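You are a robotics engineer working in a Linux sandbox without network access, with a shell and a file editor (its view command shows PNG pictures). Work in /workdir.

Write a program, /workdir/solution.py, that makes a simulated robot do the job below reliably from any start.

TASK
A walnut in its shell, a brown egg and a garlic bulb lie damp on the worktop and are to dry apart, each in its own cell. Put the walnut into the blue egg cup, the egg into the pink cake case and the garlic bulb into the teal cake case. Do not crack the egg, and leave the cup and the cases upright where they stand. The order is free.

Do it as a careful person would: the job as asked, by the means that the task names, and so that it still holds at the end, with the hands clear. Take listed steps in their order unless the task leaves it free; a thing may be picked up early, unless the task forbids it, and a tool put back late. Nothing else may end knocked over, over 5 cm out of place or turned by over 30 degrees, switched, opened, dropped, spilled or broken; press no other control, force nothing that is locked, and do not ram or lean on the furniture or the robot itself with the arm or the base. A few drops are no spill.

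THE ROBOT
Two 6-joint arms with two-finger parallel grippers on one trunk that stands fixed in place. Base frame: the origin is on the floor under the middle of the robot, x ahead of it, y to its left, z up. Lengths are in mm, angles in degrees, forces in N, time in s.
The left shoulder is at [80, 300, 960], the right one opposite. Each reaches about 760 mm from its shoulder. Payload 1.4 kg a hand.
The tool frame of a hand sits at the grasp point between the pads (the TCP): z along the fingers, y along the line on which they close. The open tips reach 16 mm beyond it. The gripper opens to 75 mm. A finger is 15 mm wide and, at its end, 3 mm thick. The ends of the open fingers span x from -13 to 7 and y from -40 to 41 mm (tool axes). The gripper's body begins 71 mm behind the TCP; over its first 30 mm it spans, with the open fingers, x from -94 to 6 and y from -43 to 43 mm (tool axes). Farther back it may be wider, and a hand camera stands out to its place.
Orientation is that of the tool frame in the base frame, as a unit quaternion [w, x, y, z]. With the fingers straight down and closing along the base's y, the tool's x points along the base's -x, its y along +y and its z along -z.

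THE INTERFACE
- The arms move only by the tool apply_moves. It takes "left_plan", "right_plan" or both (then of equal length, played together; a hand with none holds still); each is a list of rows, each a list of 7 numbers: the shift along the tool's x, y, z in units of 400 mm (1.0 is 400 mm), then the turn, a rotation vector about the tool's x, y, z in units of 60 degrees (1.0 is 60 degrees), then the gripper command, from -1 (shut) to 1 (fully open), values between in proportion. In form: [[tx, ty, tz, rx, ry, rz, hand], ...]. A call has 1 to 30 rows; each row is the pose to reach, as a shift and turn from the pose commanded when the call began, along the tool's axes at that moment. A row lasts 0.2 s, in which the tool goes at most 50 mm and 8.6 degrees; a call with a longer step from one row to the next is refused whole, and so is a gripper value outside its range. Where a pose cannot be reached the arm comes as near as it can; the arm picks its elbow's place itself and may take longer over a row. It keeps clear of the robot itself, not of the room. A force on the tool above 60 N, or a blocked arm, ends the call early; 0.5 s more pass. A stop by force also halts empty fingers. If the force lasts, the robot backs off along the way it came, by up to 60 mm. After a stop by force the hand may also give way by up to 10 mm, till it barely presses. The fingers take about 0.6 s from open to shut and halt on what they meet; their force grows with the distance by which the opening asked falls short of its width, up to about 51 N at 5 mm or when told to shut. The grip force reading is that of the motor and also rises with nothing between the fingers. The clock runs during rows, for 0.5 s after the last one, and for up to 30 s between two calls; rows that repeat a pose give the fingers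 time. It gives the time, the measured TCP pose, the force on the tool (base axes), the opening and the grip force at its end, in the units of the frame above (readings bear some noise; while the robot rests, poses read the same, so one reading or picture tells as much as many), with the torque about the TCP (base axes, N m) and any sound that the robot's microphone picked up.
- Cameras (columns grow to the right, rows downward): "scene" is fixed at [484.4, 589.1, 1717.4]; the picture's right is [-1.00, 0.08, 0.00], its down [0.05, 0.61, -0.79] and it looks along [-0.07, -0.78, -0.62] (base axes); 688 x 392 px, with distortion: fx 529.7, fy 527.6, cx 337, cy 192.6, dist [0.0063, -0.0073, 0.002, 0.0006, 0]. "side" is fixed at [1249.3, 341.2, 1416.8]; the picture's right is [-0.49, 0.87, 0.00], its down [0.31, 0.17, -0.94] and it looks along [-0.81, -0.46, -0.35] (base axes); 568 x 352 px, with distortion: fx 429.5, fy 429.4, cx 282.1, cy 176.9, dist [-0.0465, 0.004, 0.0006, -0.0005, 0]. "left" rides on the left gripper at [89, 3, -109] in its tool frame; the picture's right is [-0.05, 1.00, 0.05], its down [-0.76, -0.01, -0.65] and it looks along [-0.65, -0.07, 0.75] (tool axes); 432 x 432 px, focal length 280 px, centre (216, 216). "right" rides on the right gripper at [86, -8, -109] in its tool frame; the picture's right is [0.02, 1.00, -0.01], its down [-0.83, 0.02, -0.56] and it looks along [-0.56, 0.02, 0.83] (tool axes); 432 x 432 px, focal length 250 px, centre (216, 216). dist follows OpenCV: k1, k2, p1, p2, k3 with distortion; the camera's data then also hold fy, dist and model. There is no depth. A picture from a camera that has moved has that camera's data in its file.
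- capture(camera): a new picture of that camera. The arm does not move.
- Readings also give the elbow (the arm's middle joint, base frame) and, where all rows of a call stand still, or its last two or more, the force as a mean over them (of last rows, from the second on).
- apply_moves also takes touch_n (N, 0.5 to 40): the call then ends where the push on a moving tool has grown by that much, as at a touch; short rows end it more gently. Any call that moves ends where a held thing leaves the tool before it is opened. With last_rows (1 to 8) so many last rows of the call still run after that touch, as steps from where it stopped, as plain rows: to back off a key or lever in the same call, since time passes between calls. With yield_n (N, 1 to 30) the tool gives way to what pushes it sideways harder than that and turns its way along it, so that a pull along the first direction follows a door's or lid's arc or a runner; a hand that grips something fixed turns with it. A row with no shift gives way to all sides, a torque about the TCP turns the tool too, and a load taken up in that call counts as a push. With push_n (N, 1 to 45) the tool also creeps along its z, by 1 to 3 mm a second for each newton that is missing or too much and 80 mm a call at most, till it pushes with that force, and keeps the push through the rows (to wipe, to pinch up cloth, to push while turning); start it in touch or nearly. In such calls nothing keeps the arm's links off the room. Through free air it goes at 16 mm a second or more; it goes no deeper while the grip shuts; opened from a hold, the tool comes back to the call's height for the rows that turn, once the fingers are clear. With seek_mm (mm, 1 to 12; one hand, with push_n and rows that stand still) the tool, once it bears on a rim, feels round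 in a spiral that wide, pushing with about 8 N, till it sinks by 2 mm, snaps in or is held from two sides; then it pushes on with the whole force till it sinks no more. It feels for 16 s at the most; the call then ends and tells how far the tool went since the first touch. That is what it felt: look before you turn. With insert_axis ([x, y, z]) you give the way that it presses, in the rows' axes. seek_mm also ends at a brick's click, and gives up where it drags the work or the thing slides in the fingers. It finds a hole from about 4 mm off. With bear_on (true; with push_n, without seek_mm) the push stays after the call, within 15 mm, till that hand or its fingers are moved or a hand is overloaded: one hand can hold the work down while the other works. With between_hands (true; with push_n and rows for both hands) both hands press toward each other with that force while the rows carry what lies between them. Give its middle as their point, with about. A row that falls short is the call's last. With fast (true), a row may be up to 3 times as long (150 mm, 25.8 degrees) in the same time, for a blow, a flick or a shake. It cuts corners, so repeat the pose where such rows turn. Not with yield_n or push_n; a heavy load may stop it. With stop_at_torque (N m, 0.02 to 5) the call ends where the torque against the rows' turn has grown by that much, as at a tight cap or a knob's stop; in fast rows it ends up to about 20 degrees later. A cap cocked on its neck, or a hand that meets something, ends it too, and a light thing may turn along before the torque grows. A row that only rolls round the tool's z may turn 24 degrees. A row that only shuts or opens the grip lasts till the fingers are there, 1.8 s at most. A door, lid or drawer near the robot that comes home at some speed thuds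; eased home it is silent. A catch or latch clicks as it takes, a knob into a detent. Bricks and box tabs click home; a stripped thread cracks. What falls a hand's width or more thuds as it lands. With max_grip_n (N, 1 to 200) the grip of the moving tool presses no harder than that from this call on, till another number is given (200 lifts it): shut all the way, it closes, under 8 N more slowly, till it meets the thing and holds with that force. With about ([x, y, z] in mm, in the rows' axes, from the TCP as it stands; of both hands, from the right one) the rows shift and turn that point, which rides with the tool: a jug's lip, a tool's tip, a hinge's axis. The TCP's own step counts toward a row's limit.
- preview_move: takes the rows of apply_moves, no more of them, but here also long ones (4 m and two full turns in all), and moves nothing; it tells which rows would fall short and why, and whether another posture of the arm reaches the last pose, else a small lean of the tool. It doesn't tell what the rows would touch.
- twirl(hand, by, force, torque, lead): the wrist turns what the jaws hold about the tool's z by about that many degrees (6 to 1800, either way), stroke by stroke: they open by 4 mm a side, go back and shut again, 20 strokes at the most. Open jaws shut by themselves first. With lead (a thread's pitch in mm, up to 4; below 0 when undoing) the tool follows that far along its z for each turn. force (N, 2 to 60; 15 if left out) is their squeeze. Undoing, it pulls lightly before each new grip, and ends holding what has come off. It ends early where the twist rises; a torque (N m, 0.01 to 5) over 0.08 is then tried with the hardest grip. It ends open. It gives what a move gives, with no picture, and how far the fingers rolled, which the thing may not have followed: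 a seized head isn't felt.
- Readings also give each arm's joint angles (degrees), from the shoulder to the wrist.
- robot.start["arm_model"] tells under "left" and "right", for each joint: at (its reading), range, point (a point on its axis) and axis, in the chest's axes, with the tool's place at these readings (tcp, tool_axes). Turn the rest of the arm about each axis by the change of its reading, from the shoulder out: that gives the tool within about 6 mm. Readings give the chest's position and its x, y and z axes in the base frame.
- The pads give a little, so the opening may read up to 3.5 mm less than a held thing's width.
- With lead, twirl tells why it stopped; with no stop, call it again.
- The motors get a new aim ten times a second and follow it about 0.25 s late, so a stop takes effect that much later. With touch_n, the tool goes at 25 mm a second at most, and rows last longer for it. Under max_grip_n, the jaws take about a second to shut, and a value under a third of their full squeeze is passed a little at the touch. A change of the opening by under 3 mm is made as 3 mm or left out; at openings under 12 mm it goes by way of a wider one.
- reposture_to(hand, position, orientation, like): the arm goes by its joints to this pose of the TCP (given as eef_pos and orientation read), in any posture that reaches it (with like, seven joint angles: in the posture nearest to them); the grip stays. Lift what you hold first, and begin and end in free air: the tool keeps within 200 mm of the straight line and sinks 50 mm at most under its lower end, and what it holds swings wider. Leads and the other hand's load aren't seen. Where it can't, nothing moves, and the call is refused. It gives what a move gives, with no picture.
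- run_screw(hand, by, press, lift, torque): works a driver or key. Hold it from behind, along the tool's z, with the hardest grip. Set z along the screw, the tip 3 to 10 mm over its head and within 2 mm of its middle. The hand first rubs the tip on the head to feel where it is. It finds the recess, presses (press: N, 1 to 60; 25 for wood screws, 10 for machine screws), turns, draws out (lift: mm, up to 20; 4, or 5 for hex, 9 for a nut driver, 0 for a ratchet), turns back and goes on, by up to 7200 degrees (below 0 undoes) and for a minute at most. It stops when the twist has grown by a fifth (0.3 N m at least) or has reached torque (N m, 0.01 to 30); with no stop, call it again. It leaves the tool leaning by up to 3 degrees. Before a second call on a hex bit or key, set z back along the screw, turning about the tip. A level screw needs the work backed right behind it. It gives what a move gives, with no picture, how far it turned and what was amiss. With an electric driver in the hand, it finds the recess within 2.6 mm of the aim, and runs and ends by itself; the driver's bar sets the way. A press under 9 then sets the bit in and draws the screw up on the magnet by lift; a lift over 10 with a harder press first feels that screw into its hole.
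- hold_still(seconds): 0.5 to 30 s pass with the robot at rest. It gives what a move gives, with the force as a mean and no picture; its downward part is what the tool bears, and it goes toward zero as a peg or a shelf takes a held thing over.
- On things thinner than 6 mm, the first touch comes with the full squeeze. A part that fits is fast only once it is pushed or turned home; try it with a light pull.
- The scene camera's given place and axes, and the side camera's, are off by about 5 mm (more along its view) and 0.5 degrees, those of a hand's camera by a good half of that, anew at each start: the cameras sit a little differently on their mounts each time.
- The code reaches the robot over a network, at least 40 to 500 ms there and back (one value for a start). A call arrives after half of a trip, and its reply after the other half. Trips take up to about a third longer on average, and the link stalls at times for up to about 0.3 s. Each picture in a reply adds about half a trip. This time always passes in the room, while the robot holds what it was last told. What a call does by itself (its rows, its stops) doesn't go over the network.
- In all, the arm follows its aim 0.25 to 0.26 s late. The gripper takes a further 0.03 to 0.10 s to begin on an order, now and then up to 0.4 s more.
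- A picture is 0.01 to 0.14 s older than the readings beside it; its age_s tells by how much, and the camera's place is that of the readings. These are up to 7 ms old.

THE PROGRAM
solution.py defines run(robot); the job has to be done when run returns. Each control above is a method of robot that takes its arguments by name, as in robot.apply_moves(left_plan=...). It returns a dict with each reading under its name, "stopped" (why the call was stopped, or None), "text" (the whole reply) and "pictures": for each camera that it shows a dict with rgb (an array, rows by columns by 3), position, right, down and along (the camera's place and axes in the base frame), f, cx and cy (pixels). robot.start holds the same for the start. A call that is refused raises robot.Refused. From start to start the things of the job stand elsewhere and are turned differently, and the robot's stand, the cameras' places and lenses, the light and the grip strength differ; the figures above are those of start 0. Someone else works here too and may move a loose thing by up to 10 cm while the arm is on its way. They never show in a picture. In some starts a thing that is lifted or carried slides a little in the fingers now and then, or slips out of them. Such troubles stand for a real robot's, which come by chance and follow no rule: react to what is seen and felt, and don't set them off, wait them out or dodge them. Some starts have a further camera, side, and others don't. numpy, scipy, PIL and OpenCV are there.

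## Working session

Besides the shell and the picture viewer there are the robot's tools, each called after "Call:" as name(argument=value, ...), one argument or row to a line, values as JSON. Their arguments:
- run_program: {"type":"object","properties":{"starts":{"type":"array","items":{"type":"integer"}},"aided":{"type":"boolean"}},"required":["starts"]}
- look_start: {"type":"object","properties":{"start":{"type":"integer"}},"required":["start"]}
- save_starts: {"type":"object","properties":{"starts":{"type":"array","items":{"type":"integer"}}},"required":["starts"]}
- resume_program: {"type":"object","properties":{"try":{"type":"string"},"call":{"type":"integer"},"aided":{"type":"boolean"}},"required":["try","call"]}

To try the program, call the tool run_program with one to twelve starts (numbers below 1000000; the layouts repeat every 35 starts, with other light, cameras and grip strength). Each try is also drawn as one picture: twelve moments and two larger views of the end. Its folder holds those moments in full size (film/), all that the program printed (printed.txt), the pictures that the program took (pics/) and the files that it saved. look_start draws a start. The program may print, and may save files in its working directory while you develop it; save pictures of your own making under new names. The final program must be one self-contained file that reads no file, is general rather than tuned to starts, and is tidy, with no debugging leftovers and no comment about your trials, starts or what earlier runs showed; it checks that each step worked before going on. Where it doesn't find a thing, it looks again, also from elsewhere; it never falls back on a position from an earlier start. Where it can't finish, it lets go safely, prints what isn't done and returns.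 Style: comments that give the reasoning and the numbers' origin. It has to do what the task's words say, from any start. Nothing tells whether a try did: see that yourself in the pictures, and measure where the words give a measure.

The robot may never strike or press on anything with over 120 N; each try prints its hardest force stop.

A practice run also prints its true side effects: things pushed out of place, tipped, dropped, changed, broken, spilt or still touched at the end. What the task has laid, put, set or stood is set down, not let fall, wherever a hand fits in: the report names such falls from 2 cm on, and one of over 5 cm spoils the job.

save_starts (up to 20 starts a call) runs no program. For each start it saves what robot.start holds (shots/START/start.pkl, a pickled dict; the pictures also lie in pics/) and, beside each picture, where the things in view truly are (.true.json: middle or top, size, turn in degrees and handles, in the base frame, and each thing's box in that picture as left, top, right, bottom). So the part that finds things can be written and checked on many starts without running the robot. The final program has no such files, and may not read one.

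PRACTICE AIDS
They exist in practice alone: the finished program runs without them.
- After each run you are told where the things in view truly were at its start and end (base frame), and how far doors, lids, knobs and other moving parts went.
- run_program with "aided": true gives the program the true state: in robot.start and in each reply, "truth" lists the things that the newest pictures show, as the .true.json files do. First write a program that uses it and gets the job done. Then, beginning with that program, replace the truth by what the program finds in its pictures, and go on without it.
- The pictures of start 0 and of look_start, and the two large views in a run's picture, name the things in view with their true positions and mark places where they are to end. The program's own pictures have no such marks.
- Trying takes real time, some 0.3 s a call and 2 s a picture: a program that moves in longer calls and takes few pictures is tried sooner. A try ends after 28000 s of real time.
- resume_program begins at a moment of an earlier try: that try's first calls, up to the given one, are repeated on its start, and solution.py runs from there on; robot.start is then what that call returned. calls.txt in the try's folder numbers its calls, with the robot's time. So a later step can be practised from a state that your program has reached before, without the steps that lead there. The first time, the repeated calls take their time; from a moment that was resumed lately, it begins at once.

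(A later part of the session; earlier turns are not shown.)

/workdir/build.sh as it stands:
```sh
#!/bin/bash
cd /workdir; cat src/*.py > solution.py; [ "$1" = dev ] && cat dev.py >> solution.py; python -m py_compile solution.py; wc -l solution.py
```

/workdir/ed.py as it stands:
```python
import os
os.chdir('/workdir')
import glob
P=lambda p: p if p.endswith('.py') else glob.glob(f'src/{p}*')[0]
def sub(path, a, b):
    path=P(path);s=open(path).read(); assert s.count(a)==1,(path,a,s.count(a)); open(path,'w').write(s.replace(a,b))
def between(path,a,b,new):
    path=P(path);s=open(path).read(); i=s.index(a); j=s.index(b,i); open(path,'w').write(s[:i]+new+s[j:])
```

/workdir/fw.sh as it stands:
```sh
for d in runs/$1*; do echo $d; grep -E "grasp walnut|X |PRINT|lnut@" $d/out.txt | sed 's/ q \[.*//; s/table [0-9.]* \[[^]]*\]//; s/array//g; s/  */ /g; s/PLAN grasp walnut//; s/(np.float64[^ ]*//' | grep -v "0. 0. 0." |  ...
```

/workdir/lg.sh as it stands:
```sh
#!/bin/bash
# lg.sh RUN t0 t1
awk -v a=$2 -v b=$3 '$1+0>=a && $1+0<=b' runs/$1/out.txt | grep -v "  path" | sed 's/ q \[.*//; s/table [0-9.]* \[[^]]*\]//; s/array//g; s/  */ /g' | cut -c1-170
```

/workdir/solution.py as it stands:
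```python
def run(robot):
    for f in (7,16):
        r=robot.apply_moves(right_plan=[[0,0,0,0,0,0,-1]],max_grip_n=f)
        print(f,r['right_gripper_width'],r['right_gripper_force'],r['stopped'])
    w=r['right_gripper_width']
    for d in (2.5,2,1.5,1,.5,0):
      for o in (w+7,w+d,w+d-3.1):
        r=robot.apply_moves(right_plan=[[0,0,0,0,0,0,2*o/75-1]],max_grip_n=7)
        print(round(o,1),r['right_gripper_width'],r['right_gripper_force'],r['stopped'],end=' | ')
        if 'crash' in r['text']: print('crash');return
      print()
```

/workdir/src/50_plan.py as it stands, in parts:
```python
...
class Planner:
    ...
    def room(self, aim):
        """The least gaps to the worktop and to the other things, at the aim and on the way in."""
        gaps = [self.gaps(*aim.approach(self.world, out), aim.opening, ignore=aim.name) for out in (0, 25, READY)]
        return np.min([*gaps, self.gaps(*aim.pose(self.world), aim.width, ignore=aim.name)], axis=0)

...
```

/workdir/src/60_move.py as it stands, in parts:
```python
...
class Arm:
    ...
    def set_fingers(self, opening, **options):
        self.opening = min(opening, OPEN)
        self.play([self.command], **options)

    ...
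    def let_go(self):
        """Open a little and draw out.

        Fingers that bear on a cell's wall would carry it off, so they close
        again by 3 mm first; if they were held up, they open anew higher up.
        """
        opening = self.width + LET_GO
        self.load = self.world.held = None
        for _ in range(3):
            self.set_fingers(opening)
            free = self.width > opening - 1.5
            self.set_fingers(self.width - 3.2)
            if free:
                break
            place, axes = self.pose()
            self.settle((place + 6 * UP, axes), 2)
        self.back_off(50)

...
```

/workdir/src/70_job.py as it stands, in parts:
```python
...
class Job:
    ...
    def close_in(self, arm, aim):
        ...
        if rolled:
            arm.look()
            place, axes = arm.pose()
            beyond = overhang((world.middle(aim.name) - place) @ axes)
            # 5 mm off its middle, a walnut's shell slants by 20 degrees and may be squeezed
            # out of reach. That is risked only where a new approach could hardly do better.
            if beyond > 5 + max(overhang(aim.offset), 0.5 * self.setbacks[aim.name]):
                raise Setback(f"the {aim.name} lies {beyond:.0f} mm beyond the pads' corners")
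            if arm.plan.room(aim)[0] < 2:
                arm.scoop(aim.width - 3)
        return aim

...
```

```bash
cd /workdir && grep -h "heard" runs/*/out.txt | sed 's/^[0-9]* *//' | sort | uniq -c; python - <<'E'
from ed import *
sub('70','''            if arm.plan.room(aim)[0] < 2:
''','''            # A step of the fingers into a shell outruns the force limit, and only a walnut stands that.
            if aim.name == "walnut" and arm.plan.room(aim)[0] < 2:
''')
sub('60','self.set_fingers(self.width - 3.2)','self.set_fingers(max(self.width - 3.2, opening - LET_GO))')
E
./build.sh dev; cat src/00_head.py; ./lg.sh 046_start346 30 60 | grep -E "fingers|LIFT|PRINT" | sed 's/(np.float64[^ ]*//' | cut -c1-100
```

```text
      7 !! heard: crash
1542 solution.py
"""Put the walnut into the blue egg cup, the egg into the pink cake case and the garlic into the teal one.

A cell leaves only a few millimetres of room, while a hand may truly be 20 mm
from its reading. So every picture goes into one fit (Map) of the things'
places, the worktop's height and the arms' errors, and every pose is reckoned
anew from that fit. Each thing is gripped softly, carried low, lowered into its
cell and then seen there. After a setback the hand is emptied, everything is
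looked at again and the thing is tried anew.
"""

37 fingers  33.6 0.1 tcp [747.8 -86.9 23.7] lnut@772,-72,14/0
38 fingers  30.6 0.0 tcp [747.8 -86.6 23.1] 
40 PRINT Setback: stopped in row 1 (right hand): the held thing left the tool; the commanded pose is
```

Call:
run_program(
  starts=[303,338,325,318,314,309,302,297,287,288,289,291],
  aided=true,
)

```text
start 303: the program ran to its end; ended at 180 s after 169 calls; force stops 0; side effects: none; picture: runs/048_start303/film.png
truly, at the start (base frame, mm): walnut middle [626.0, 22.0, 915.0], turned 160.0 degrees; egg cup middle [506.0, 30.0, 925.0], turned 159.0 degrees; egg middle [765.0, -89.0, 921.0], turned 89.0 degrees; silicone cake case middle [524.0, -101.0, 916.0], turned 91.0 degrees; garlic middle [476.0, -397.0, 920.0], turned -156.0 degrees; silicone cake case middle [767.0, -336.0, 916.0], turned 88.0 degrees; dishwasher start button middle [369.0, -385.0, 762.0], slid to -0.0 (shut 0.0, open 2.0); dishwasher program dial middle [375.0, -135.0, 768.0], turned to 0.0 degrees (shut 0.0, open 240.0); checked tea towel middle [441.0, 232.0, 591.0], its own corners [[449.0, 328.0, 345.0], [442.0, 135.0, 337.0], [442.0, 127.0, 521.0], [454.0, 325.0, 519.0]], 4% lying open; right sink cupboard door middle [518.0, 339.0, 492.0], turned to 0.0 degrees (shut 0.0, open 80.0); dishwasher door middle [416.0, -222.0, 459.0], turned to -0.0 degrees (shut 0.0, open 88.0)
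truly, at the end (base frame, mm): walnut middle [505.0, 28.0, 937.0], turned -148.0 degrees; egg cup middle [505.0, 30.0, 925.0], turned 159.0 degrees; egg middle [523.0, -101.0, 933.0], turned 37.0 degrees; silicone cake case middle [523.0, -102.0, 916.0], turned 90.0 degrees; garlic middle [767.0, -334.0, 923.0], turned -168.0 degrees; silicone cake case middle [769.0, -335.0, 916.0], turned 86.0 degrees; dishwasher start button middle [369.0, -385.0, 762.0], slid to -0.0 (shut 0.0, open 2.0); dishwasher program dial middle [375.0, -135.0, 768.0], turned to 0.0 degrees (shut 0.0, open 240.0); dishwasher power button middle [389.0, -35.0, 762.0], slid to -0.0 (shut 0.0, open 2.0)
truly, parts that move: dishwasher start button slides from 0 (shut) to 2 (open) mm: -0 at the start, -0 to -0 on the way, -0 at the end; dishwasher program dial turns from 0 (shut) to 240 (open) degrees: 0 at the start, 0 to 0 on the way, 0 at the end; right sink cupboard door turns from 0 (shut) to 80 (open) degrees: 0 at the start, 0 to 0 on the way, 0 at the end; dishwasher door turns from 0 (shut) to 88 (open) degrees: -0 at the start, -0 to -0 on the way, -0 at the end; dishwasher power button slides from 0 (shut) to 2 (open) mm: -0 at the start, -0 to -0 on the way, -0 at the end; kettle lid turns from 0 (shut) to 82 (open) degrees: -0 at the start, -0 to -0 on the way, -0 at the end
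Setback: stopped in row 5 (right hand): the held thing left the tool; the commanded pose is now the measured one.

start 338: the program ran to its end; ended at 203 s after 143 calls; force stops 0; side effects: none; picture: runs/048_start338/film.png
truly, at the start (base frame, mm): walnut middle [626.0, 22.0, 915.0], turned 160.0 degrees; egg cup middle [506.0, 30.0, 925.0], turned 159.0 degrees; egg middle [765.0, -89.0, 921.0], turned 89.0 degrees; silicone cake case middle [524.0, -101.0, 916.0], turned 91.0 degrees; garlic middle [476.0, -397.0, 920.0], turned -156.0 degrees; silicone cake case middle [767.0, -336.0, 916.0], turned 88.0 degrees; dishwasher start button middle [369.0, -385.0, 762.0], slid to -0.0 (shut 0.0, open 2.0); dishwasher program dial middle [375.0, -135.0, 768.0], turned to 0.0 degrees (shut 0.0, open 240.0); dishwasher power button middle [389.0, -35.0, 762.0], slid to -0.0 (shut 0.0, open 2.0); checked tea towel middle [441.0, 232.0, 591.0], its own corners [[449.0, 328.0, 345.0], [442.0, 135.0, 337.0], [442.0, 127.0, 521.0], [454.0, 325.0, 519.0]], 4% lying open; right sink cupboard door middle [518.0, 339.0, 492.0], turned to 0.0 degrees (shut 0.0, open 80.0); dishwasher door middle [416.0, -222.0, 459.0], turned to -0.0 degrees (shut 0.0, open 88.0)
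truly, at the end (base frame, mm): walnut middle [504.0, 31.0, 938.0], turned 146.0 degrees; egg cup middle [505.0, 31.0, 925.0], turned 159.0 degrees; egg middle [524.0, -102.0, 933.0], turned 44.0 degrees; silicone cake case middle [525.0, -103.0, 916.0], turned 90.0 degrees; garlic middle [764.0, -335.0, 924.0], turned -163.0 degrees; silicone cake case middle [765.0, -336.0, 916.0], turned 82.0 degrees; dishwasher start button middle [369.0, -385.0, 762.0], slid to -0.0 (shut 0.0, open 2.0); dishwasher program dial middle [375.0, -135.0, 768.0], turned to 0.0 degrees (shut 0.0, open 240.0); dishwasher power button middle [389.0, -35.0, 762.0], slid to -0.0 (shut 0.0, open 2.0)
truly, parts that move: dishwasher start button slides from 0 (shut) to 2 (open) mm: -0 at the start, -0 to -0 on the way, -0 at the end; dishwasher program dial turns from 0 (shut) to 240 (open) degrees: 0 at the start, 0 to 0 on the way, 0 at the end; dishwasher power button slides from 0 (shut) to 2 (open) mm: -0 at the start, -0 to -0 on the way, -0 at the end; right sink cupboard door turns from 0 (shut) to 80 (open) degrees: 0 at the start, 0 to 0 on the way, 0 at the end; dishwasher door turns from 0 (shut) to 88 (open) degrees: -0 at the start, -0 to -0 on the way, -0 at the end; kettle lid turns from 0 (shut) to 82 (open) degrees: -0 at the start, -0 to -0 on the way, -0 at the end

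start 325: the program ran to its end; ended at 168 s after 149 calls; force stops 0; side effects: none; picture: runs/048_start325/film.png
truly, at the start (base frame, mm): walnut middle [572.0, 11.0, 920.0], turned -145.0 degrees; egg cup middle [572.0, -88.0, 930.0], turned -37.0 degrees; egg middle [789.0, -188.0, 926.0], turned 29.0 degrees; silicone cake case middle [569.0, -175.0, 921.0], turned 169.0 degrees; garlic middle [524.0, -325.0, 926.0], turned 121.0 degrees; silicone cake case middle [814.0, -367.0, 921.0], turned -123.0 degrees; dishwasher start button middle [386.0, -417.0, 768.0], slid to -0.0 (shut 0.0, open 2.0); dishwasher program dial middle [387.0, -167.0, 774.0], turned to 0.0 degrees (shut 0.0, open 240.0); checked tea towel middle [447.0, 201.0, 596.0], its own corners [[453.0, 297.0, 350.0], [450.0, 104.0, 342.0], [450.0, 96.0, 526.0], [458.0, 294.0, 524.0]], 4% lying open; right sink cupboard door middle [522.0, 309.0, 497.0], turned to 0.0 degrees (shut 0.0, open 80.0); dishwasher door middle [430.0, -254.0, 464.0], turned to -0.0 degrees (shut 0.0, open 88.0)
truly, at the end (base frame, mm): walnut middle [572.0, -90.0, 943.0], turned -155.0 degrees; egg cup middle [572.0, -88.0, 930.0], turned -37.0 degrees; egg middle [569.0, -174.0, 939.0], turned 26.0 degrees; silicone cake case middle [568.0, -175.0, 921.0], turned 169.0 degrees; garlic middle [831.0, -376.0, 928.0], turned 127.0 degrees; silicone cake case middle [829.0, -379.0, 921.0], turned -133.0 degrees; dishwasher start button middle [386.0, -417.0, 768.0], slid to -0.0 (shut 0.0, open 2.0); dishwasher program dial middle [387.0, -167.0, 774.0], turned to 0.0 degrees (shut 0.0, open 240.0); dishwasher power button middle [400.0, -67.0, 768.0], slid to -0.0 (shut 0.0,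 open 2.0)
truly, parts that move: dishwasher start button slides from 0 (shut) to 2 (open) mm: -0 at the start, -0 to -0 on the way, -0 at the end; dishwasher program dial turns from 0 (shut) to 240 (open) degrees: 0 at the start, 0 to 0 on the way, 0 at the end; right sink cupboard door turns from 0 (shut) to 80 (open) degrees: 0 at the start, 0 to 0 on the way, 0 at the end; dishwasher door turns from 0 (shut) to 88 (open) degrees: -0 at the start, -0 to -0 on the way, -0 at the end; dishwasher power button slides from 0 (shut) to 2 (open) mm: -0 at the start, -0 to -0 on the way, -0 at the end

start 318: the program ran to its end; ended at 173 s after 144 calls; force stops 0; side effects: none; picture: runs/048_start318/film.png
truly, at the start (base frame, mm): walnut middle [663.0, -84.0, 933.0], turned 22.0 degrees; egg cup middle [571.0, 69.0, 942.0], turned -84.0 degrees; egg middle [738.0, -74.0, 940.0], turned 165.0 degrees; silicone cake case middle [589.0, -139.0, 935.0], turned -88.0 degrees; garlic middle [570.0, -283.0, 939.0], turned 102.0 degrees; silicone cake case middle [764.0, -196.0, 935.0], turned 178.0 degrees; dishwasher start button middle [358.0, -377.0, 780.0], slid to -0.0 (shut 0.0, open 2.0); dishwasher program dial middle [357.0, -127.0, 786.0], turned to 0.0 degrees (shut 0.0, open 240.0); checked tea towel middle [413.0, 241.0, 609.0], its own corners [[418.0, 337.0, 363.0], [417.0, 145.0, 355.0], [417.0, 136.0, 539.0], [423.0, 334.0, 537.0]], 4% lying open; right sink cupboard door middle [487.0, 350.0, 510.0], turned to 0.0 degrees (shut 0.0, open 80.0); dishwasher door middle [401.0, -213.0, 477.0], turned to -0.0 degrees (shut 0.0, open 88.0)
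truly, at the end (base frame, mm): walnut middle [571.0, 69.0, 955.0], turned 34.0 degrees; egg cup middle [571.0, 68.0, 942.0], turned -84.0 degrees; egg middle [589.0, -137.0, 952.0], turned -166.0 degrees; silicone cake case middle [589.0, -138.0, 935.0], turned -89.0 degrees; garlic middle [766.0, -197.0, 941.0], turned 151.0 degrees; silicone cake case middle [767.0, -199.0, 935.0], turned 180.0 degrees; dishwasher start button middle [358.0, -377.0, 780.0], slid to -0.0 (shut 0.0, open 2.0); dishwasher program dial middle [357.0, -127.0, 786.0], turned to 0.0 degrees (shut 0.0, open 240.0); dishwasher power button middle [369.0, -27.0, 780.0], slid to -0.0 (shut 0.0, open 2.0)
truly, parts that move: dishwasher start button slides from 0 (shut) to 2 (open) mm: -0 at the start, -0 to -0 on the way, -0 at the end; dishwasher program dial turns from 0 (shut) to 240 (open) degrees: 0 at the start, 0 to 0 on the way, 0 at the end; right sink cupboard door turns from 0 (shut) to 80 (open) degrees: 0 at the start, 0 to 0 on the way, 0 at the end; dishwasher door turns from 0 (shut) to 88 (open) degrees: -0 at the start, -0 to -0 on the way, -0 at the end; dishwasher power button slides from 0 (shut) to 2 (open) mm: -0 at the start, -0 to -0 on the way, -0 at the end

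start 314: the program ran to its end; ended at 195 s after 133 calls; force stops 0; side effects: none; picture: runs/048_start314/film.png
truly, at the start (base frame, mm): walnut middle [155.0, 903.0, 929.0], turned -50.0 degrees; egg cup middle [30.0, 679.0, 939.0], turned -68.0 degrees; egg middle [364.0, 922.0, 934.0], turned 139.0 degrees; silicone cake case middle [244.0, 633.0, 929.0], turned -18.0 degrees; garlic middle [440.0, 689.0, 934.0], turned -151.0 degrees; silicone cake case middle [331.0, 737.0, 929.0], turned 172.0 degrees; dishwasher program dial middle [286.0, 482.0, 782.0], turned to 0.0 degrees (shut 0.0, open 240.0); dishwasher start button middle [536.0, 481.0, 776.0], slid to -0.0 (shut 0.0, open 2.0)
truly, at the end (base frame, mm): walnut middle [31.0, 678.0, 952.0], turned -53.0 degrees; egg cup middle [30.0, 678.0, 939.0], turned -68.0 degrees; egg middle [244.0, 633.0, 943.0], turned -149.0 degrees; silicone cake case middle [242.0, 633.0, 929.0], turned -20.0 degrees; garlic middle [332.0, 735.0, 937.0], turned -136.0 degrees; silicone cake case middle [331.0, 737.0, 929.0], turned 172.0 degrees; dishwasher program dial middle [286.0, 482.0, 782.0], turned to 0.0 degrees (shut 0.0, open 240.0)
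truly, parts that move: dishwasher program dial turns from 0 (shut) to 240 (open) degrees: 0 at the start, 0 to 0 on the way, 0 at the end; dishwasher start button slides from 0 (shut) to 2 (open) mm: -0 at the start, -0 to -0 on the way, -0 at the end

start 309: the program ran to its end; ended at 193 s after 157 calls; force stops 0; side effects: none; picture: runs/048_start309/film.png
truly, at the start (base frame, mm): walnut middle [603.0, -84.0, 918.0], turned 9.0 degrees; egg cup middle [444.0, -4.0, 927.0], turned 68.0 degrees; egg middle [716.0, -109.0, 925.0], turned -52.0 degrees; silicone cake case middle [451.0, -174.0, 920.0], turned -90.0 degrees; garlic middle [515.0, -261.0, 924.0], turned -107.0 degrees; silicone cake case middle [658.0, -252.0, 920.0], turned -44.0 degrees; dishwasher start button middle [311.0, -405.0, 765.0], slid to -0.0 (shut 0.0, open 2.0); dishwasher program dial middle [294.0, -155.0, 771.0], turned to 0.0 degrees (shut 0.0, open 240.0); checked tea towel middle [328.0, 216.0, 594.0], its own corners [[327.0, 312.0, 348.0], [338.0, 120.0, 340.0], [338.0, 111.0, 524.0], [332.0, 309.0, 522.0]], 4% lying open; right sink cupboard door middle [395.0, 329.0, 495.0], turned to 0.0 degrees (shut 0.0, open 80.0); dishwasher door middle [343.0, -239.0, 462.0], turned to -0.0 degrees (shut 0.0, open 88.0)
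truly, at the end (base frame, mm): walnut middle [443.0, -6.0, 940.0], turned -148.0 degrees; egg cup middle [444.0, -4.0, 927.0], turned 68.0 degrees; egg middle [454.0, -174.0, 933.0], turned 7.0 degrees; silicone cake case middle [451.0, -174.0, 920.0], turned -90.0 degrees; garlic middle [653.0, -255.0, 928.0], turned -107.0 degrees; silicone cake case middle [655.0, -253.0, 920.0], turned -49.0 degrees; dishwasher start button middle [311.0, -405.0, 765.0], slid to -0.0 (shut 0.0, open 2.0); dishwasher program dial middle [294.0, -155.0, 771.0], turned to 0.0 degrees (shut 0.0, open 240.0); dishwasher power button middle [300.0, -55.0, 765.0], slid to -0.0 (shut 0.0, open 2.0)
truly, parts that move: dishwasher start button slides from 0 (shut) to 2 (open) mm: -0 at the start, -0 to -0 on the way, -0 at the end; dishwasher program dial turns from 0 (shut) to 240 (open) degrees: 0 at the start, 0 to 0 on the way, 0 at the end; right sink cupboard door turns from 0 (shut) to 80 (open) degrees: 0 at the start, 0 to 0 on the way, 0 at the end; dishwasher door turns from 0 (shut) to 88 (open) degrees: -0 at the start, -0 to -0 on the way, -0 at the end; dishwasher power button slides from 0 (shut) to 2 (open) mm: -0 at the start, -0 to -0 on the way, -0 at the end

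start 302: the program ran to its end; ended at 147 s after 140 calls; force stops 0; side effects: none; picture: runs/048_start302/film.png
truly, at the start (base frame, mm): walnut middle [625.0, -60.0, 918.0], turned 43.0 degrees; egg cup middle [459.0, -7.0, 928.0], turned -132.0 degrees; egg middle [727.0, -176.0, 925.0], turned 83.0 degrees; silicone cake case middle [547.0, -112.0, 920.0], turned -158.0 degrees; garlic middle [560.0, -222.0, 924.0], turned -30.0 degrees; silicone cake case middle [634.0, -312.0, 920.0], turned -13.0 degrees; dishwasher start button middle [349.0, -385.0, 766.0], slid to -0.0 (shut 0.0, open 2.0); dishwasher program dial middle [325.0, -136.0, 772.0], turned to 0.0 degrees (shut 0.0, open 240.0); checked tea towel middle [313.0, 213.0, 594.0], its own corners [[283.0, 306.0, 348.0], [353.0, 127.0, 341.0], [353.0, 115.0, 524.0], [290.0, 304.0, 523.0]], 4% lying open; right sink cupboard door middle [345.0, 340.0, 496.0], turned to 14.8 degrees (shut 0.0, open 80.0); dishwasher door middle [377.0, -218.0, 462.0], turned to -0.0 degrees (shut 0.0, open 88.0)
truly, at the end (base frame, mm): walnut middle [459.0, -6.0, 939.0], turned 66.0 degrees; egg cup middle [459.0, -7.0, 928.0], turned -131.0 degrees; egg middle [549.0, -111.0, 932.0], turned 34.0 degrees; silicone cake case middle [545.0, -111.0, 920.0], turned -158.0 degrees; garlic middle [635.0, -314.0, 928.0], turned -40.0 degrees; silicone cake case middle [634.0, -312.0, 920.0], turned -13.0 degrees; dishwasher start button middle [349.0, -385.0, 766.0], slid to -0.0 (shut 0.0, open 2.0); dishwasher program dial middle [325.0, -136.0, 772.0], turned to 0.0 degrees (shut 0.0, open 240.0)
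truly, parts that move: dishwasher start button slides from 0 (shut) to 2 (open) mm: -0 at the start, -0 to -0 on the way, -0 at the end; dishwasher program dial turns from 0 (shut) to 240 (open) degrees: 0 at the start, 0 to 0 on the way, 0 at the end; right sink cupboard door turns from 0 (shut) to 80 (open) degrees: 14.8 at the start, 14.8 to 14.8 on the way, 14.8 at the end; dishwasher door turns from 0 (shut) to 88 (open) degrees: -0 at the start, -0 to -0 on the way, -0 at the end

start 297: the program ran to its end; ended at 291 s after 213 calls; force stops 0; side effects: none; picture: runs/048_start297/film.png
truly, at the start (base frame, mm): walnut middle [625.0, 263.0, 923.0], turned 125.0 degrees; egg cup middle [501.0, 369.0, 932.0], turned -56.0 degrees; egg middle [689.0, 299.0, 930.0], turned -164.0 degrees; silicone cake case middle [560.0, 209.0, 925.0], turned 68.0 degrees; garlic middle [674.0, 18.0, 930.0], turned 154.0 degrees; silicone cake case middle [658.0, 158.0, 925.0], turned 110.0 degrees; dishwasher program dial middle [452.0, 76.0, 777.0], turned to 0.0 degrees (shut 0.0, open 240.0); dishwasher start button middle [624.0, -105.0, 771.0], slid to -0.0 (shut 0.0, open 2.0); checked tea towel middle [242.0, 384.0, 599.0], its own corners [[180.0, 458.0, 353.0], [311.0, 316.0, 346.0], [317.0, 310.0, 529.0], [186.0, 459.0, 527.0]], 4% lying open; corner cupboard door middle [485.0, -404.0, 498.0], turned to 0.0 degrees (shut 0.0, open 100.0)
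truly, at the end (base frame, mm): walnut middle [499.0, 367.0, 945.0], turned 154.0 degrees; egg cup middle [501.0, 369.0, 932.0], turned -56.0 degrees; egg middle [562.0, 208.0, 938.0], turned 154.0 degrees; silicone cake case middle [561.0, 208.0, 925.0], turned 65.0 degrees; garlic middle [659.0, 152.0, 932.0], turned 102.0 degrees; silicone cake case middle [657.0, 151.0, 925.0], turned 99.0 degrees; dishwasher program dial middle [452.0, 76.0, 777.0], turned to 0.0 degrees (shut 0.0, open 240.0)
truly, parts that move: dishwasher program dial turns from 0 (shut) to 240 (open) degrees: 0 at the start, 0 to 0 on the way, 0 at the end; dishwasher start button slides from 0 (shut) to 2 (open) mm: -0 at the start, -0 to -0 on the way, -0 at the end; corner cupboard door turns from 0 (shut) to 100 (open) degrees: 0 at the start, 0 to 0 on the way, 0 at the end
Setback: the hand did not get down to the garlic.
Setback: the hand did not get down to the garlic.

start 287: the program ran to its end; ended at 149 s after 136 calls; force stops 0; side effects: none; picture: runs/048_start287/film.png
truly, at the start (base frame, mm): walnut middle [581.0, 111.0, 930.0], turned -12.0 degrees; egg cup middle [438.0, 58.0, 940.0], turned 141.0 degrees; egg middle [620.0, -90.0, 936.0], turned -67.0 degrees; silicone cake case middle [494.0, -131.0, 930.0], turned 68.0 degrees; garlic middle [571.0, -300.0, 935.0], turned 69.0 degrees; silicone cake case middle [704.0, -180.0, 930.0], turned -133.0 degrees; dishwasher start button middle [321.0, -342.0, 777.0], slid to -0.0 (shut 0.0, open 2.0); checked tea towel middle [325.0, 279.0, 605.0], its own corners [[322.0, 375.0, 359.0], [337.0, 183.0, 352.0], [337.0, 175.0, 535.0], [327.0, 373.0, 533.0]], 4% lying open; right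 sink cupboard door middle [390.0, 394.0, 506.0], turned to 0.0 degrees (shut 0.0, open 80.0); kettle base middle [274.0, -728.0, 927.0], turned -99.0 degrees; dishwasher door middle [350.0, -175.0, 473.0], turned to -0.0 degrees (shut 0.0, open 88.0)
truly, at the end (base frame, mm): walnut middle [439.0, 58.0, 952.0], turned -16.0 degrees; egg cup middle [438.0, 57.0, 940.0], turned 142.0 degrees; egg middle [493.0, -131.0, 948.0], turned 2.0 degrees; silicone cake case middle [493.0, -131.0, 930.0], turned 60.0 degrees; garlic middle [708.0, -177.0, 939.0], turned 79.0 degrees; silicone cake case middle [705.0, -179.0, 930.0], turned -134.0 degrees; dishwasher start button middle [321.0, -342.0, 777.0], slid to -0.0 (shut 0.0, open 2.0); dishwasher program dial middle [299.0, -92.0, 783.0], turned to 0.0 degrees (shut 0.0, open 240.0); checked tea towel middle [325.0, 279.0, 605.0], its own corners [[322.0, 375.0, 359.0], [337.0, 183.0, 352.0], [337.0, 175.0, 535.0], [327.0, 373.0, 533.0]], 4% lying open; kettle lid middle [274.0, -731.0, 1130.0], turned to -0.0 degrees (shut 0.0, open 82.0); kettle base middle [274.0, -728.0, 927.0], turned -99.0 degrees
truly, parts that move: dishwasher start button slides from 0 (shut) to 2 (open) mm: -0 at the start, -0 to -0 on the way, -0 at the end; right sink cupboard door turns from 0 (shut) to 80 (open) degrees: 0 at the start, 0 to 0 on the way, 0 at the end; dishwasher door turns from 0 (shut) to 88 (open) degrees: -0 at the start, -0 to -0 on the way, -0 at the end; kettle lid turns from 0 (shut) to 82 (open) degrees: -0 at the start, -0 to -0 on the way, -0 at the end; dishwasher program dial turns from 0 (shut) to 240 (open) degrees: 0 at the start, 0 to 0 on the way, 0 at the end

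start 288: the program ran to its end; ended at 120 s after 107 calls; force stops 0; side effects: none; picture: runs/048_start288/film.png
truly, at the start (base frame, mm): walnut middle [510.0, 111.0, 928.0], turned 127.0 degrees; egg cup middle [519.0, 12.0, 937.0], turned -159.0 degrees; egg middle [496.0, -171.0, 934.0], turned 172.0 degrees; silicone cake case middle [490.0, -86.0, 928.0], turned 33.0 degrees; garlic middle [485.0, -283.0, 933.0], turned -82.0 degrees; silicone cake case middle [687.0, -374.0, 928.0], turned -52.0 degrees; dishwasher start button middle [330.0, -367.0, 774.0], slid to -0.0 (shut 0.0, open 2.0); dishwasher program dial middle [311.0, -117.0, 780.0], turned to 0.0 degrees (shut 0.0, open 240.0); checked tea towel middle [304.0, 230.0, 603.0], its own corners [[275.0, 323.0, 357.0], [343.0, 143.0, 349.0], [343.0, 132.0, 533.0], [282.0, 321.0, 531.0]], 4% lying open; right sink cupboard door middle [336.0, 357.0, 504.0], turned to 15.7 degrees (shut 0.0, open 80.0); dishwasher door middle [361.0, -200.0, 471.0], turned to -0.0 degrees (shut 0.0, open 88.0)
truly, at the end (base frame, mm): walnut middle [518.0, 13.0, 950.0], turned 129.0 degrees; egg cup middle [519.0, 12.0, 937.0], turned -159.0 degrees; egg middle [484.0, -94.0, 942.0], turned -149.0 degrees; silicone cake case middle [486.0, -91.0, 928.0], turned 43.0 degrees; garlic middle [699.0, -368.0, 936.0], turned -109.0 degrees; silicone cake case middle [702.0, -368.0, 928.0], turned -57.0 degrees; dishwasher start button middle [330.0, -367.0, 774.0], slid to -0.0 (shut 0.0, open 2.0); dishwasher program dial middle [311.0, -117.0, 780.0], turned to 0.0 degrees (shut 0.0, open 240.0); checked tea towel middle [304.0, 230.0, 603.0], its own corners [[275.0, 323.0, 357.0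], [343.0, 143.0, 349.0], [343.0, 132.0, 533.0], [282.0, 321.0, 531.0]], 4% lying open
truly, parts that move: dishwasher start button slides from 0 (shut) to 2 (open) mm: -0 at the start, -0 to -0 on the way, -0 at the end; dishwasher program dial turns from 0 (shut) to 240 (open) degrees: 0 at the start, 0 to 0 on the way, 0 at the end; right sink cupboard door turns from 0 (shut) to 80 (open) degrees: 15.7 at the start, 15.7 to 15.7 on the way, 15.7 at the end; dishwasher door turns from 0 (shut) to 88 (open) degrees: -0 at the start, -0 to -0 on the way, -0 at the end

start 289: the program ran to its end; ended at 118 s after 109 calls; force stops 0; side effects: none; picture: runs/048_start289/film.png
truly, at the start (base frame, mm): walnut middle [449.0, 108.0, 921.0], turned -80.0 degrees; egg cup middle [543.0, 191.0, 930.0], turned 21.0 degrees; egg middle [665.0, -51.0, 928.0], turned -119.0 degrees; silicone cake case middle [453.0, -44.0, 922.0], turned -51.0 degrees; garlic middle [549.0, -262.0, 927.0], turned 160.0 degrees; silicone cake case middle [751.0, -183.0, 922.0], turned 141.0 degrees; dishwasher start button middle [308.0, -307.0, 768.0], slid to -0.0 (shut 0.0, open 2.0); dishwasher program dial middle [271.0, -60.0, 774.0], turned to 0.0 degrees (shut 0.0, open 240.0); kettle base middle [285.0, -695.0, 918.0], turned -96.0 degrees; kettle middle [282.0, -727.0, 1021.0], turned -96.0 degrees
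truly, at the end (base frame, mm): walnut middle [544.0, 190.0, 943.0], turned -35.0 degrees; egg cup middle [543.0, 190.0, 930.0], turned 21.0 degrees; egg middle [449.0, -45.0, 936.0], turned -132.0 degrees; silicone cake case middle [452.0, -44.0, 922.0], turned -52.0 degrees; garlic middle [756.0, -179.0, 929.0], turned 173.0 degrees; silicone cake case middle [755.0, -182.0, 922.0], turned 147.0 degrees; dishwasher start button middle [308.0, -307.0, 768.0], slid to -0.0 (shut 0.0, open 2.0); dishwasher program dial middle [271.0, -60.0, 774.0], turned to 0.0 degrees (shut 0.0, open 240.0); kettle lid middle [285.0, -699.0, 1122.0], turned to -0.0 degrees (shut 0.0, open 82.0); kettle base middle [285.0, -695.0, 918.0], turned -96.0 degrees; kettle middle [282.0, -727.0, 1021.0], turned -96.0 degrees
truly, parts that move: dishwasher start button slides from 0 (shut) to 2 (open) mm: -0 at the start, -0 to -0 on the way, -0 at the end; dishwasher program dial turns from 0 (shut) to 240 (open) degrees: 0 at the start, 0 to 0 on the way, 0 at the end; kettle lid turns from 0 (shut) to 82 (open) degrees: -0 at the start, -0 to -0 on the way, -0 at the end

start 291: the program ran to its end; ended at 139 s after 108 calls; force stops 0; side effects: none; picture: runs/048_start291/film.png
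truly, at the start (base frame, mm): walnut middle [622.0, 46.0, 919.0], turned -164.0 degrees; egg cup middle [457.0, -32.0, 929.0], turned 49.0 degrees; egg middle [594.0, -138.0, 925.0], turned -107.0 degrees; silicone cake case middle [518.0, -229.0, 920.0], turned 130.0 degrees; garlic middle [426.0, -315.0, 925.0], turned -66.0 degrees; silicone cake case middle [560.0, -348.0, 920.0], turned 59.0 degrees; dishwasher start button middle [308.0, -396.0, 766.0], slid to -0.0 (shut 0.0, open 2.0); dishwasher program dial middle [328.0, -147.0, 772.0], turned to 0.0 degrees (shut 0.0, open 240.0); checked tea towel middle [417.0, 215.0, 595.0], its own corners [[430.0, 311.0, 348.0], [412.0, 119.0, 341.0], [411.0, 110.0, 524.0], [435.0, 307.0, 523.0]], 4% lying open; right sink cupboard door middle [500.0, 317.0, 496.0], turned to 0.0 degrees (shut 0.0, open 80.0); dishwasher door middle [364.0, -236.0, 462.0], turned to -0.0 degrees (shut 0.0, open 88.0)
truly, at the end (base frame, mm): walnut middle [456.0, -31.0, 942.0], turned 156.0 degrees; egg cup middle [456.0, -31.0, 929.0], turned 50.0 degrees; egg middle [511.0, -231.0, 933.0], turned -162.0 degrees; silicone cake case middle [513.0, -231.0, 920.0], turned 125.0 degrees; garlic middle [560.0, -350.0, 926.0], turned -58.0 degrees; silicone cake case middle [561.0, -346.0, 920.0], turned 63.0 degrees; dishwasher start button middle [308.0, -396.0, 766.0], slid to -0.0 (shut 0.0, open 2.0); dishwasher program dial middle [328.0, -147.0, 772.0], turned to 0.0 degrees (shut 0.0, open 240.0); dishwasher power button middle [349.0, -48.0, 766.0], slid to -0.0 (shut 0.0, open 2.0)
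truly, parts that move: dishwasher start button slides from 0 (shut) to 2 (open) mm: -0 at the start, -0 to -0 on the way, -0 at the end; dishwasher program dial turns from 0 (shut) to 240 (open) degrees: 0 at the start, 0 to 0 on the way, 0 at the end; right sink cupboard door turns from 0 (shut) to 80 (open) degrees: 0 at the start, 0 to 0 on the way, 0 at the end; dishwasher door turns from 0 (shut) to 88 (open) degrees: -0 at the start, -0 to -0 on the way, -0 at the end; dishwasher power button slides from 0 (shut) to 2 (open) mm: -0 at the start, -0 to -0 on the way, -0 at the end
```

```bash
cd /workdir && ls && ls src && wc -l src/* && cat build.sh && cat src/00* src/10* 2>/dev/null | head -400
```

```text
V.pkl
__pycache__
build.sh
co.pkl
col.py
dev.py
ds.pkl
dump.pkl
ed.py
exp.py
fing.py
fing2.py
fw.sh
glob.pkl
gs.pkl
kin.py
kinfit.py
lg.sh
lib.py
meas.pkl
mont.py
obs.pkl
old
per0.py
pics
reach.py
rp.py
runs
search.py
shots
snap.pkl
sol_dev_backup.py
solution.py
src
start0
steps.pkl
steps2.pkl
summ.py
t1.py
t_86.py
t_att.py
t_blk.py
t_body.py
t_co.py
t_co2.py
t_collect.py
t_cov.py
t_d.py
t_d2.py
t_d3.py
t_d4.py
t_dec.py
t_dip.py
t_dist.py
t_dump.py
t_dur.py
t_err.py
t_eval.py
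t_far.py
t_far2.py
t_ff.py
t_fr2.py
t_fric.py
t_glob.py
t_gs.py
t_gs2.py
t_j.py
t_meas.py
t_mount.py
t_par.py
t_plan.py
t_rel.py
t_replay.py
t_scene.py
t_seen.py
t_set.py
t_set2.py
t_set3.py
t_side.py
t_sn2.py
t_sn3.py
t_sn4.py
t_sn5.py
t_snap.py
t_up.py
t_vc.py
t_vc2.py
t_yaw.py
t_yaw2.py
t_yaw3.py
t_yaw4.py
t_yaw5.py
t_yaw6.py
t_yaw7.py
t_yaw8.py
t_yaw9.py
v
vs.py
x_drag.py
x_env.py
x_far.py
x_flip.py
x_set.py
x_side.py
00_head.py
10_things.py
20_arm.py
30_vision.py
35_mount.py
40_map.py
50_plan.py
60_move.py
70_job.py
   10 src/00_head.py
   88 src/10_things.py
   65 src/20_arm.py
  212 src/30_vision.py
   42 src/35_mount.py
  230 src/40_map.py
  306 src/50_plan.py
  228 src/60_move.py
  276 src/70_job.py
 1457 total
#!/bin/bash
cd /workdir; cat src/*.py > solution.py; [ "$1" = dev ] && cat dev.py >> solution.py; python -m py_compile solution.py; wc -l solution.py
"""Put the walnut into the blue egg cup, the egg into the pink cake case and the garlic into the teal one.

A cell leaves only a few millimetres of room, while a hand may truly be 20 mm
from its reading. So every picture goes into one fit (Map) of the things'
places, the worktop's height and the arms' errors, and every pose is reckoned
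anew from that fit. Each thing is gripped softly, carried low, lowered into its
cell and then seen there. After a setback the hand is emptied, everything is
looked at again and the thing is tried anew.
"""

import copy
from dataclasses import dataclass

import cv2
import numpy as np
from scipy import linalg, ndimage
from scipy.spatial.transform import Rotation

UP = np.array([0.0, 0.0, 1.0])
HANDS = ("left", "right")
CAMERAS = ("scene", "side", *HANDS)

# ------------------------------------------------------------------ things

JOBS = {"walnut": "blue cup", "egg": "pink case", "garlic": "teal case"}
# Nominal sizes; each thing's own scale is fitted from the pictures. The loose
# things are ellipsoids (half length, half width, half height), the cells are
# stacks of circles (radius, height over the worktop).
HALF_AXES = {"egg": (27.0, 20.8, 20.0), "walnut": (17.0, 14.3, 14.1),
             "garlic": (21.2, 21.2, 20.3)}
CASE = ((21.6, 0.5), (31.7, 28.5))
CIRCLES = {"pink case": CASE, "teal case": CASE,
           "blue cup": ((17.8, 0.5), (21.1, 24.0), (22.1, 46.8))}
NAMES = (*CIRCLES, *HALF_AXES)  # the least mistakable first
# Colour against the white worktop, in the plane of log(R/G) and log(G/B),
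# which cancels cast and exposure: hue, its tolerance (degrees), least chroma.
COLOURS = {"walnut": (63, 24, 0.25), "egg": (38, 27, 0.18),
           "blue cup": (-128, 32, 0.22), "pink case": (-22, 30, 0.22),
           "teal case": (180, 25, 0.45)}
# Where a thing's middle goes between the pads: 8 to 10 mm behind the tips, so
# that it hangs well into its cell while the tips are still above the rim.
GRIP_POINT = {"walnut": (-1, 0, 8), "egg": (-1, 0, 6), "garlic": (-1, 0, 6)}
# Closing pads squeeze a smooth shell outward, along the hand camera's line of sight.
CREEP = {"walnut": 1.0, "egg": 2.0, "garlic": 0.0}
GRIP_FORCE = 16  # over twenty times an egg's weight, and half of what cracks it
LIGHT_GRIP = 7  # for the pads' corners, which squeeze a shell out the faster the harder they press
LET_GO = 7.0  # the pads give by 1 mm, and the opening changes in steps of 3 mm or more


def length(v):
    return np.linalg.norm(v, axis=-1)


def unit(v):
    return v / np.maximum(length(v), 1e-9)[..., None]


def lack(value, least):
    return np.maximum(least - value, 0)


def disc(radius, step):
    """A grid of level offsets that fills a circle."""
    steps = step * np.arange(-(radius // step), radius // step + 1)
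    grid = np.stack(np.meshgrid(steps, steps, [0.0]), -1).reshape(-1, 3)
    return grid[length(grid) <= radius]


def turn(rotation_vector):
    """Rotation matrices of rotation vectors in degrees."""
    return Rotation.from_rotvec(rotation_vector, degrees=True).as_matrix()


def turn_of(matrix):
    return Rotation.from_matrix(matrix).as_rotvec(degrees=True)


def half_height(name):
    return HALF_AXES[name][2] if name in HALF_AXES else CIRCLES[name][-1][1] / 2


def extent(name, directions, oval=(0.0, 0.0, 0.0)):
    """How far the thing reaches from its middle along unit directions.

    oval is the cosine and sine of twice the long axis's heading, and its share
    that stands upright. In this form all three enter linearly, and zeros stand
    for a thing that lies with a heading not yet known.
    """
    x, y, z = np.moveaxis(directions, -1, 0)
    if name in CIRCLES:
        return np.max([r * np.hypot(x, y) + (h - half_height(name)) * z
                       for r, h in CIRCLES[name]], axis=0)
    a, b, c = np.square(HALF_AXES[name])
    level = x * x + y * y
    lying = (level + oval[0] * (x * x - y * y) + oval[1] * 2 * x * y) / 2
    return np.sqrt(np.abs(b * level + c * z * z + (a - b) * (lying + oval[2] * (z * z - lying))))
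```

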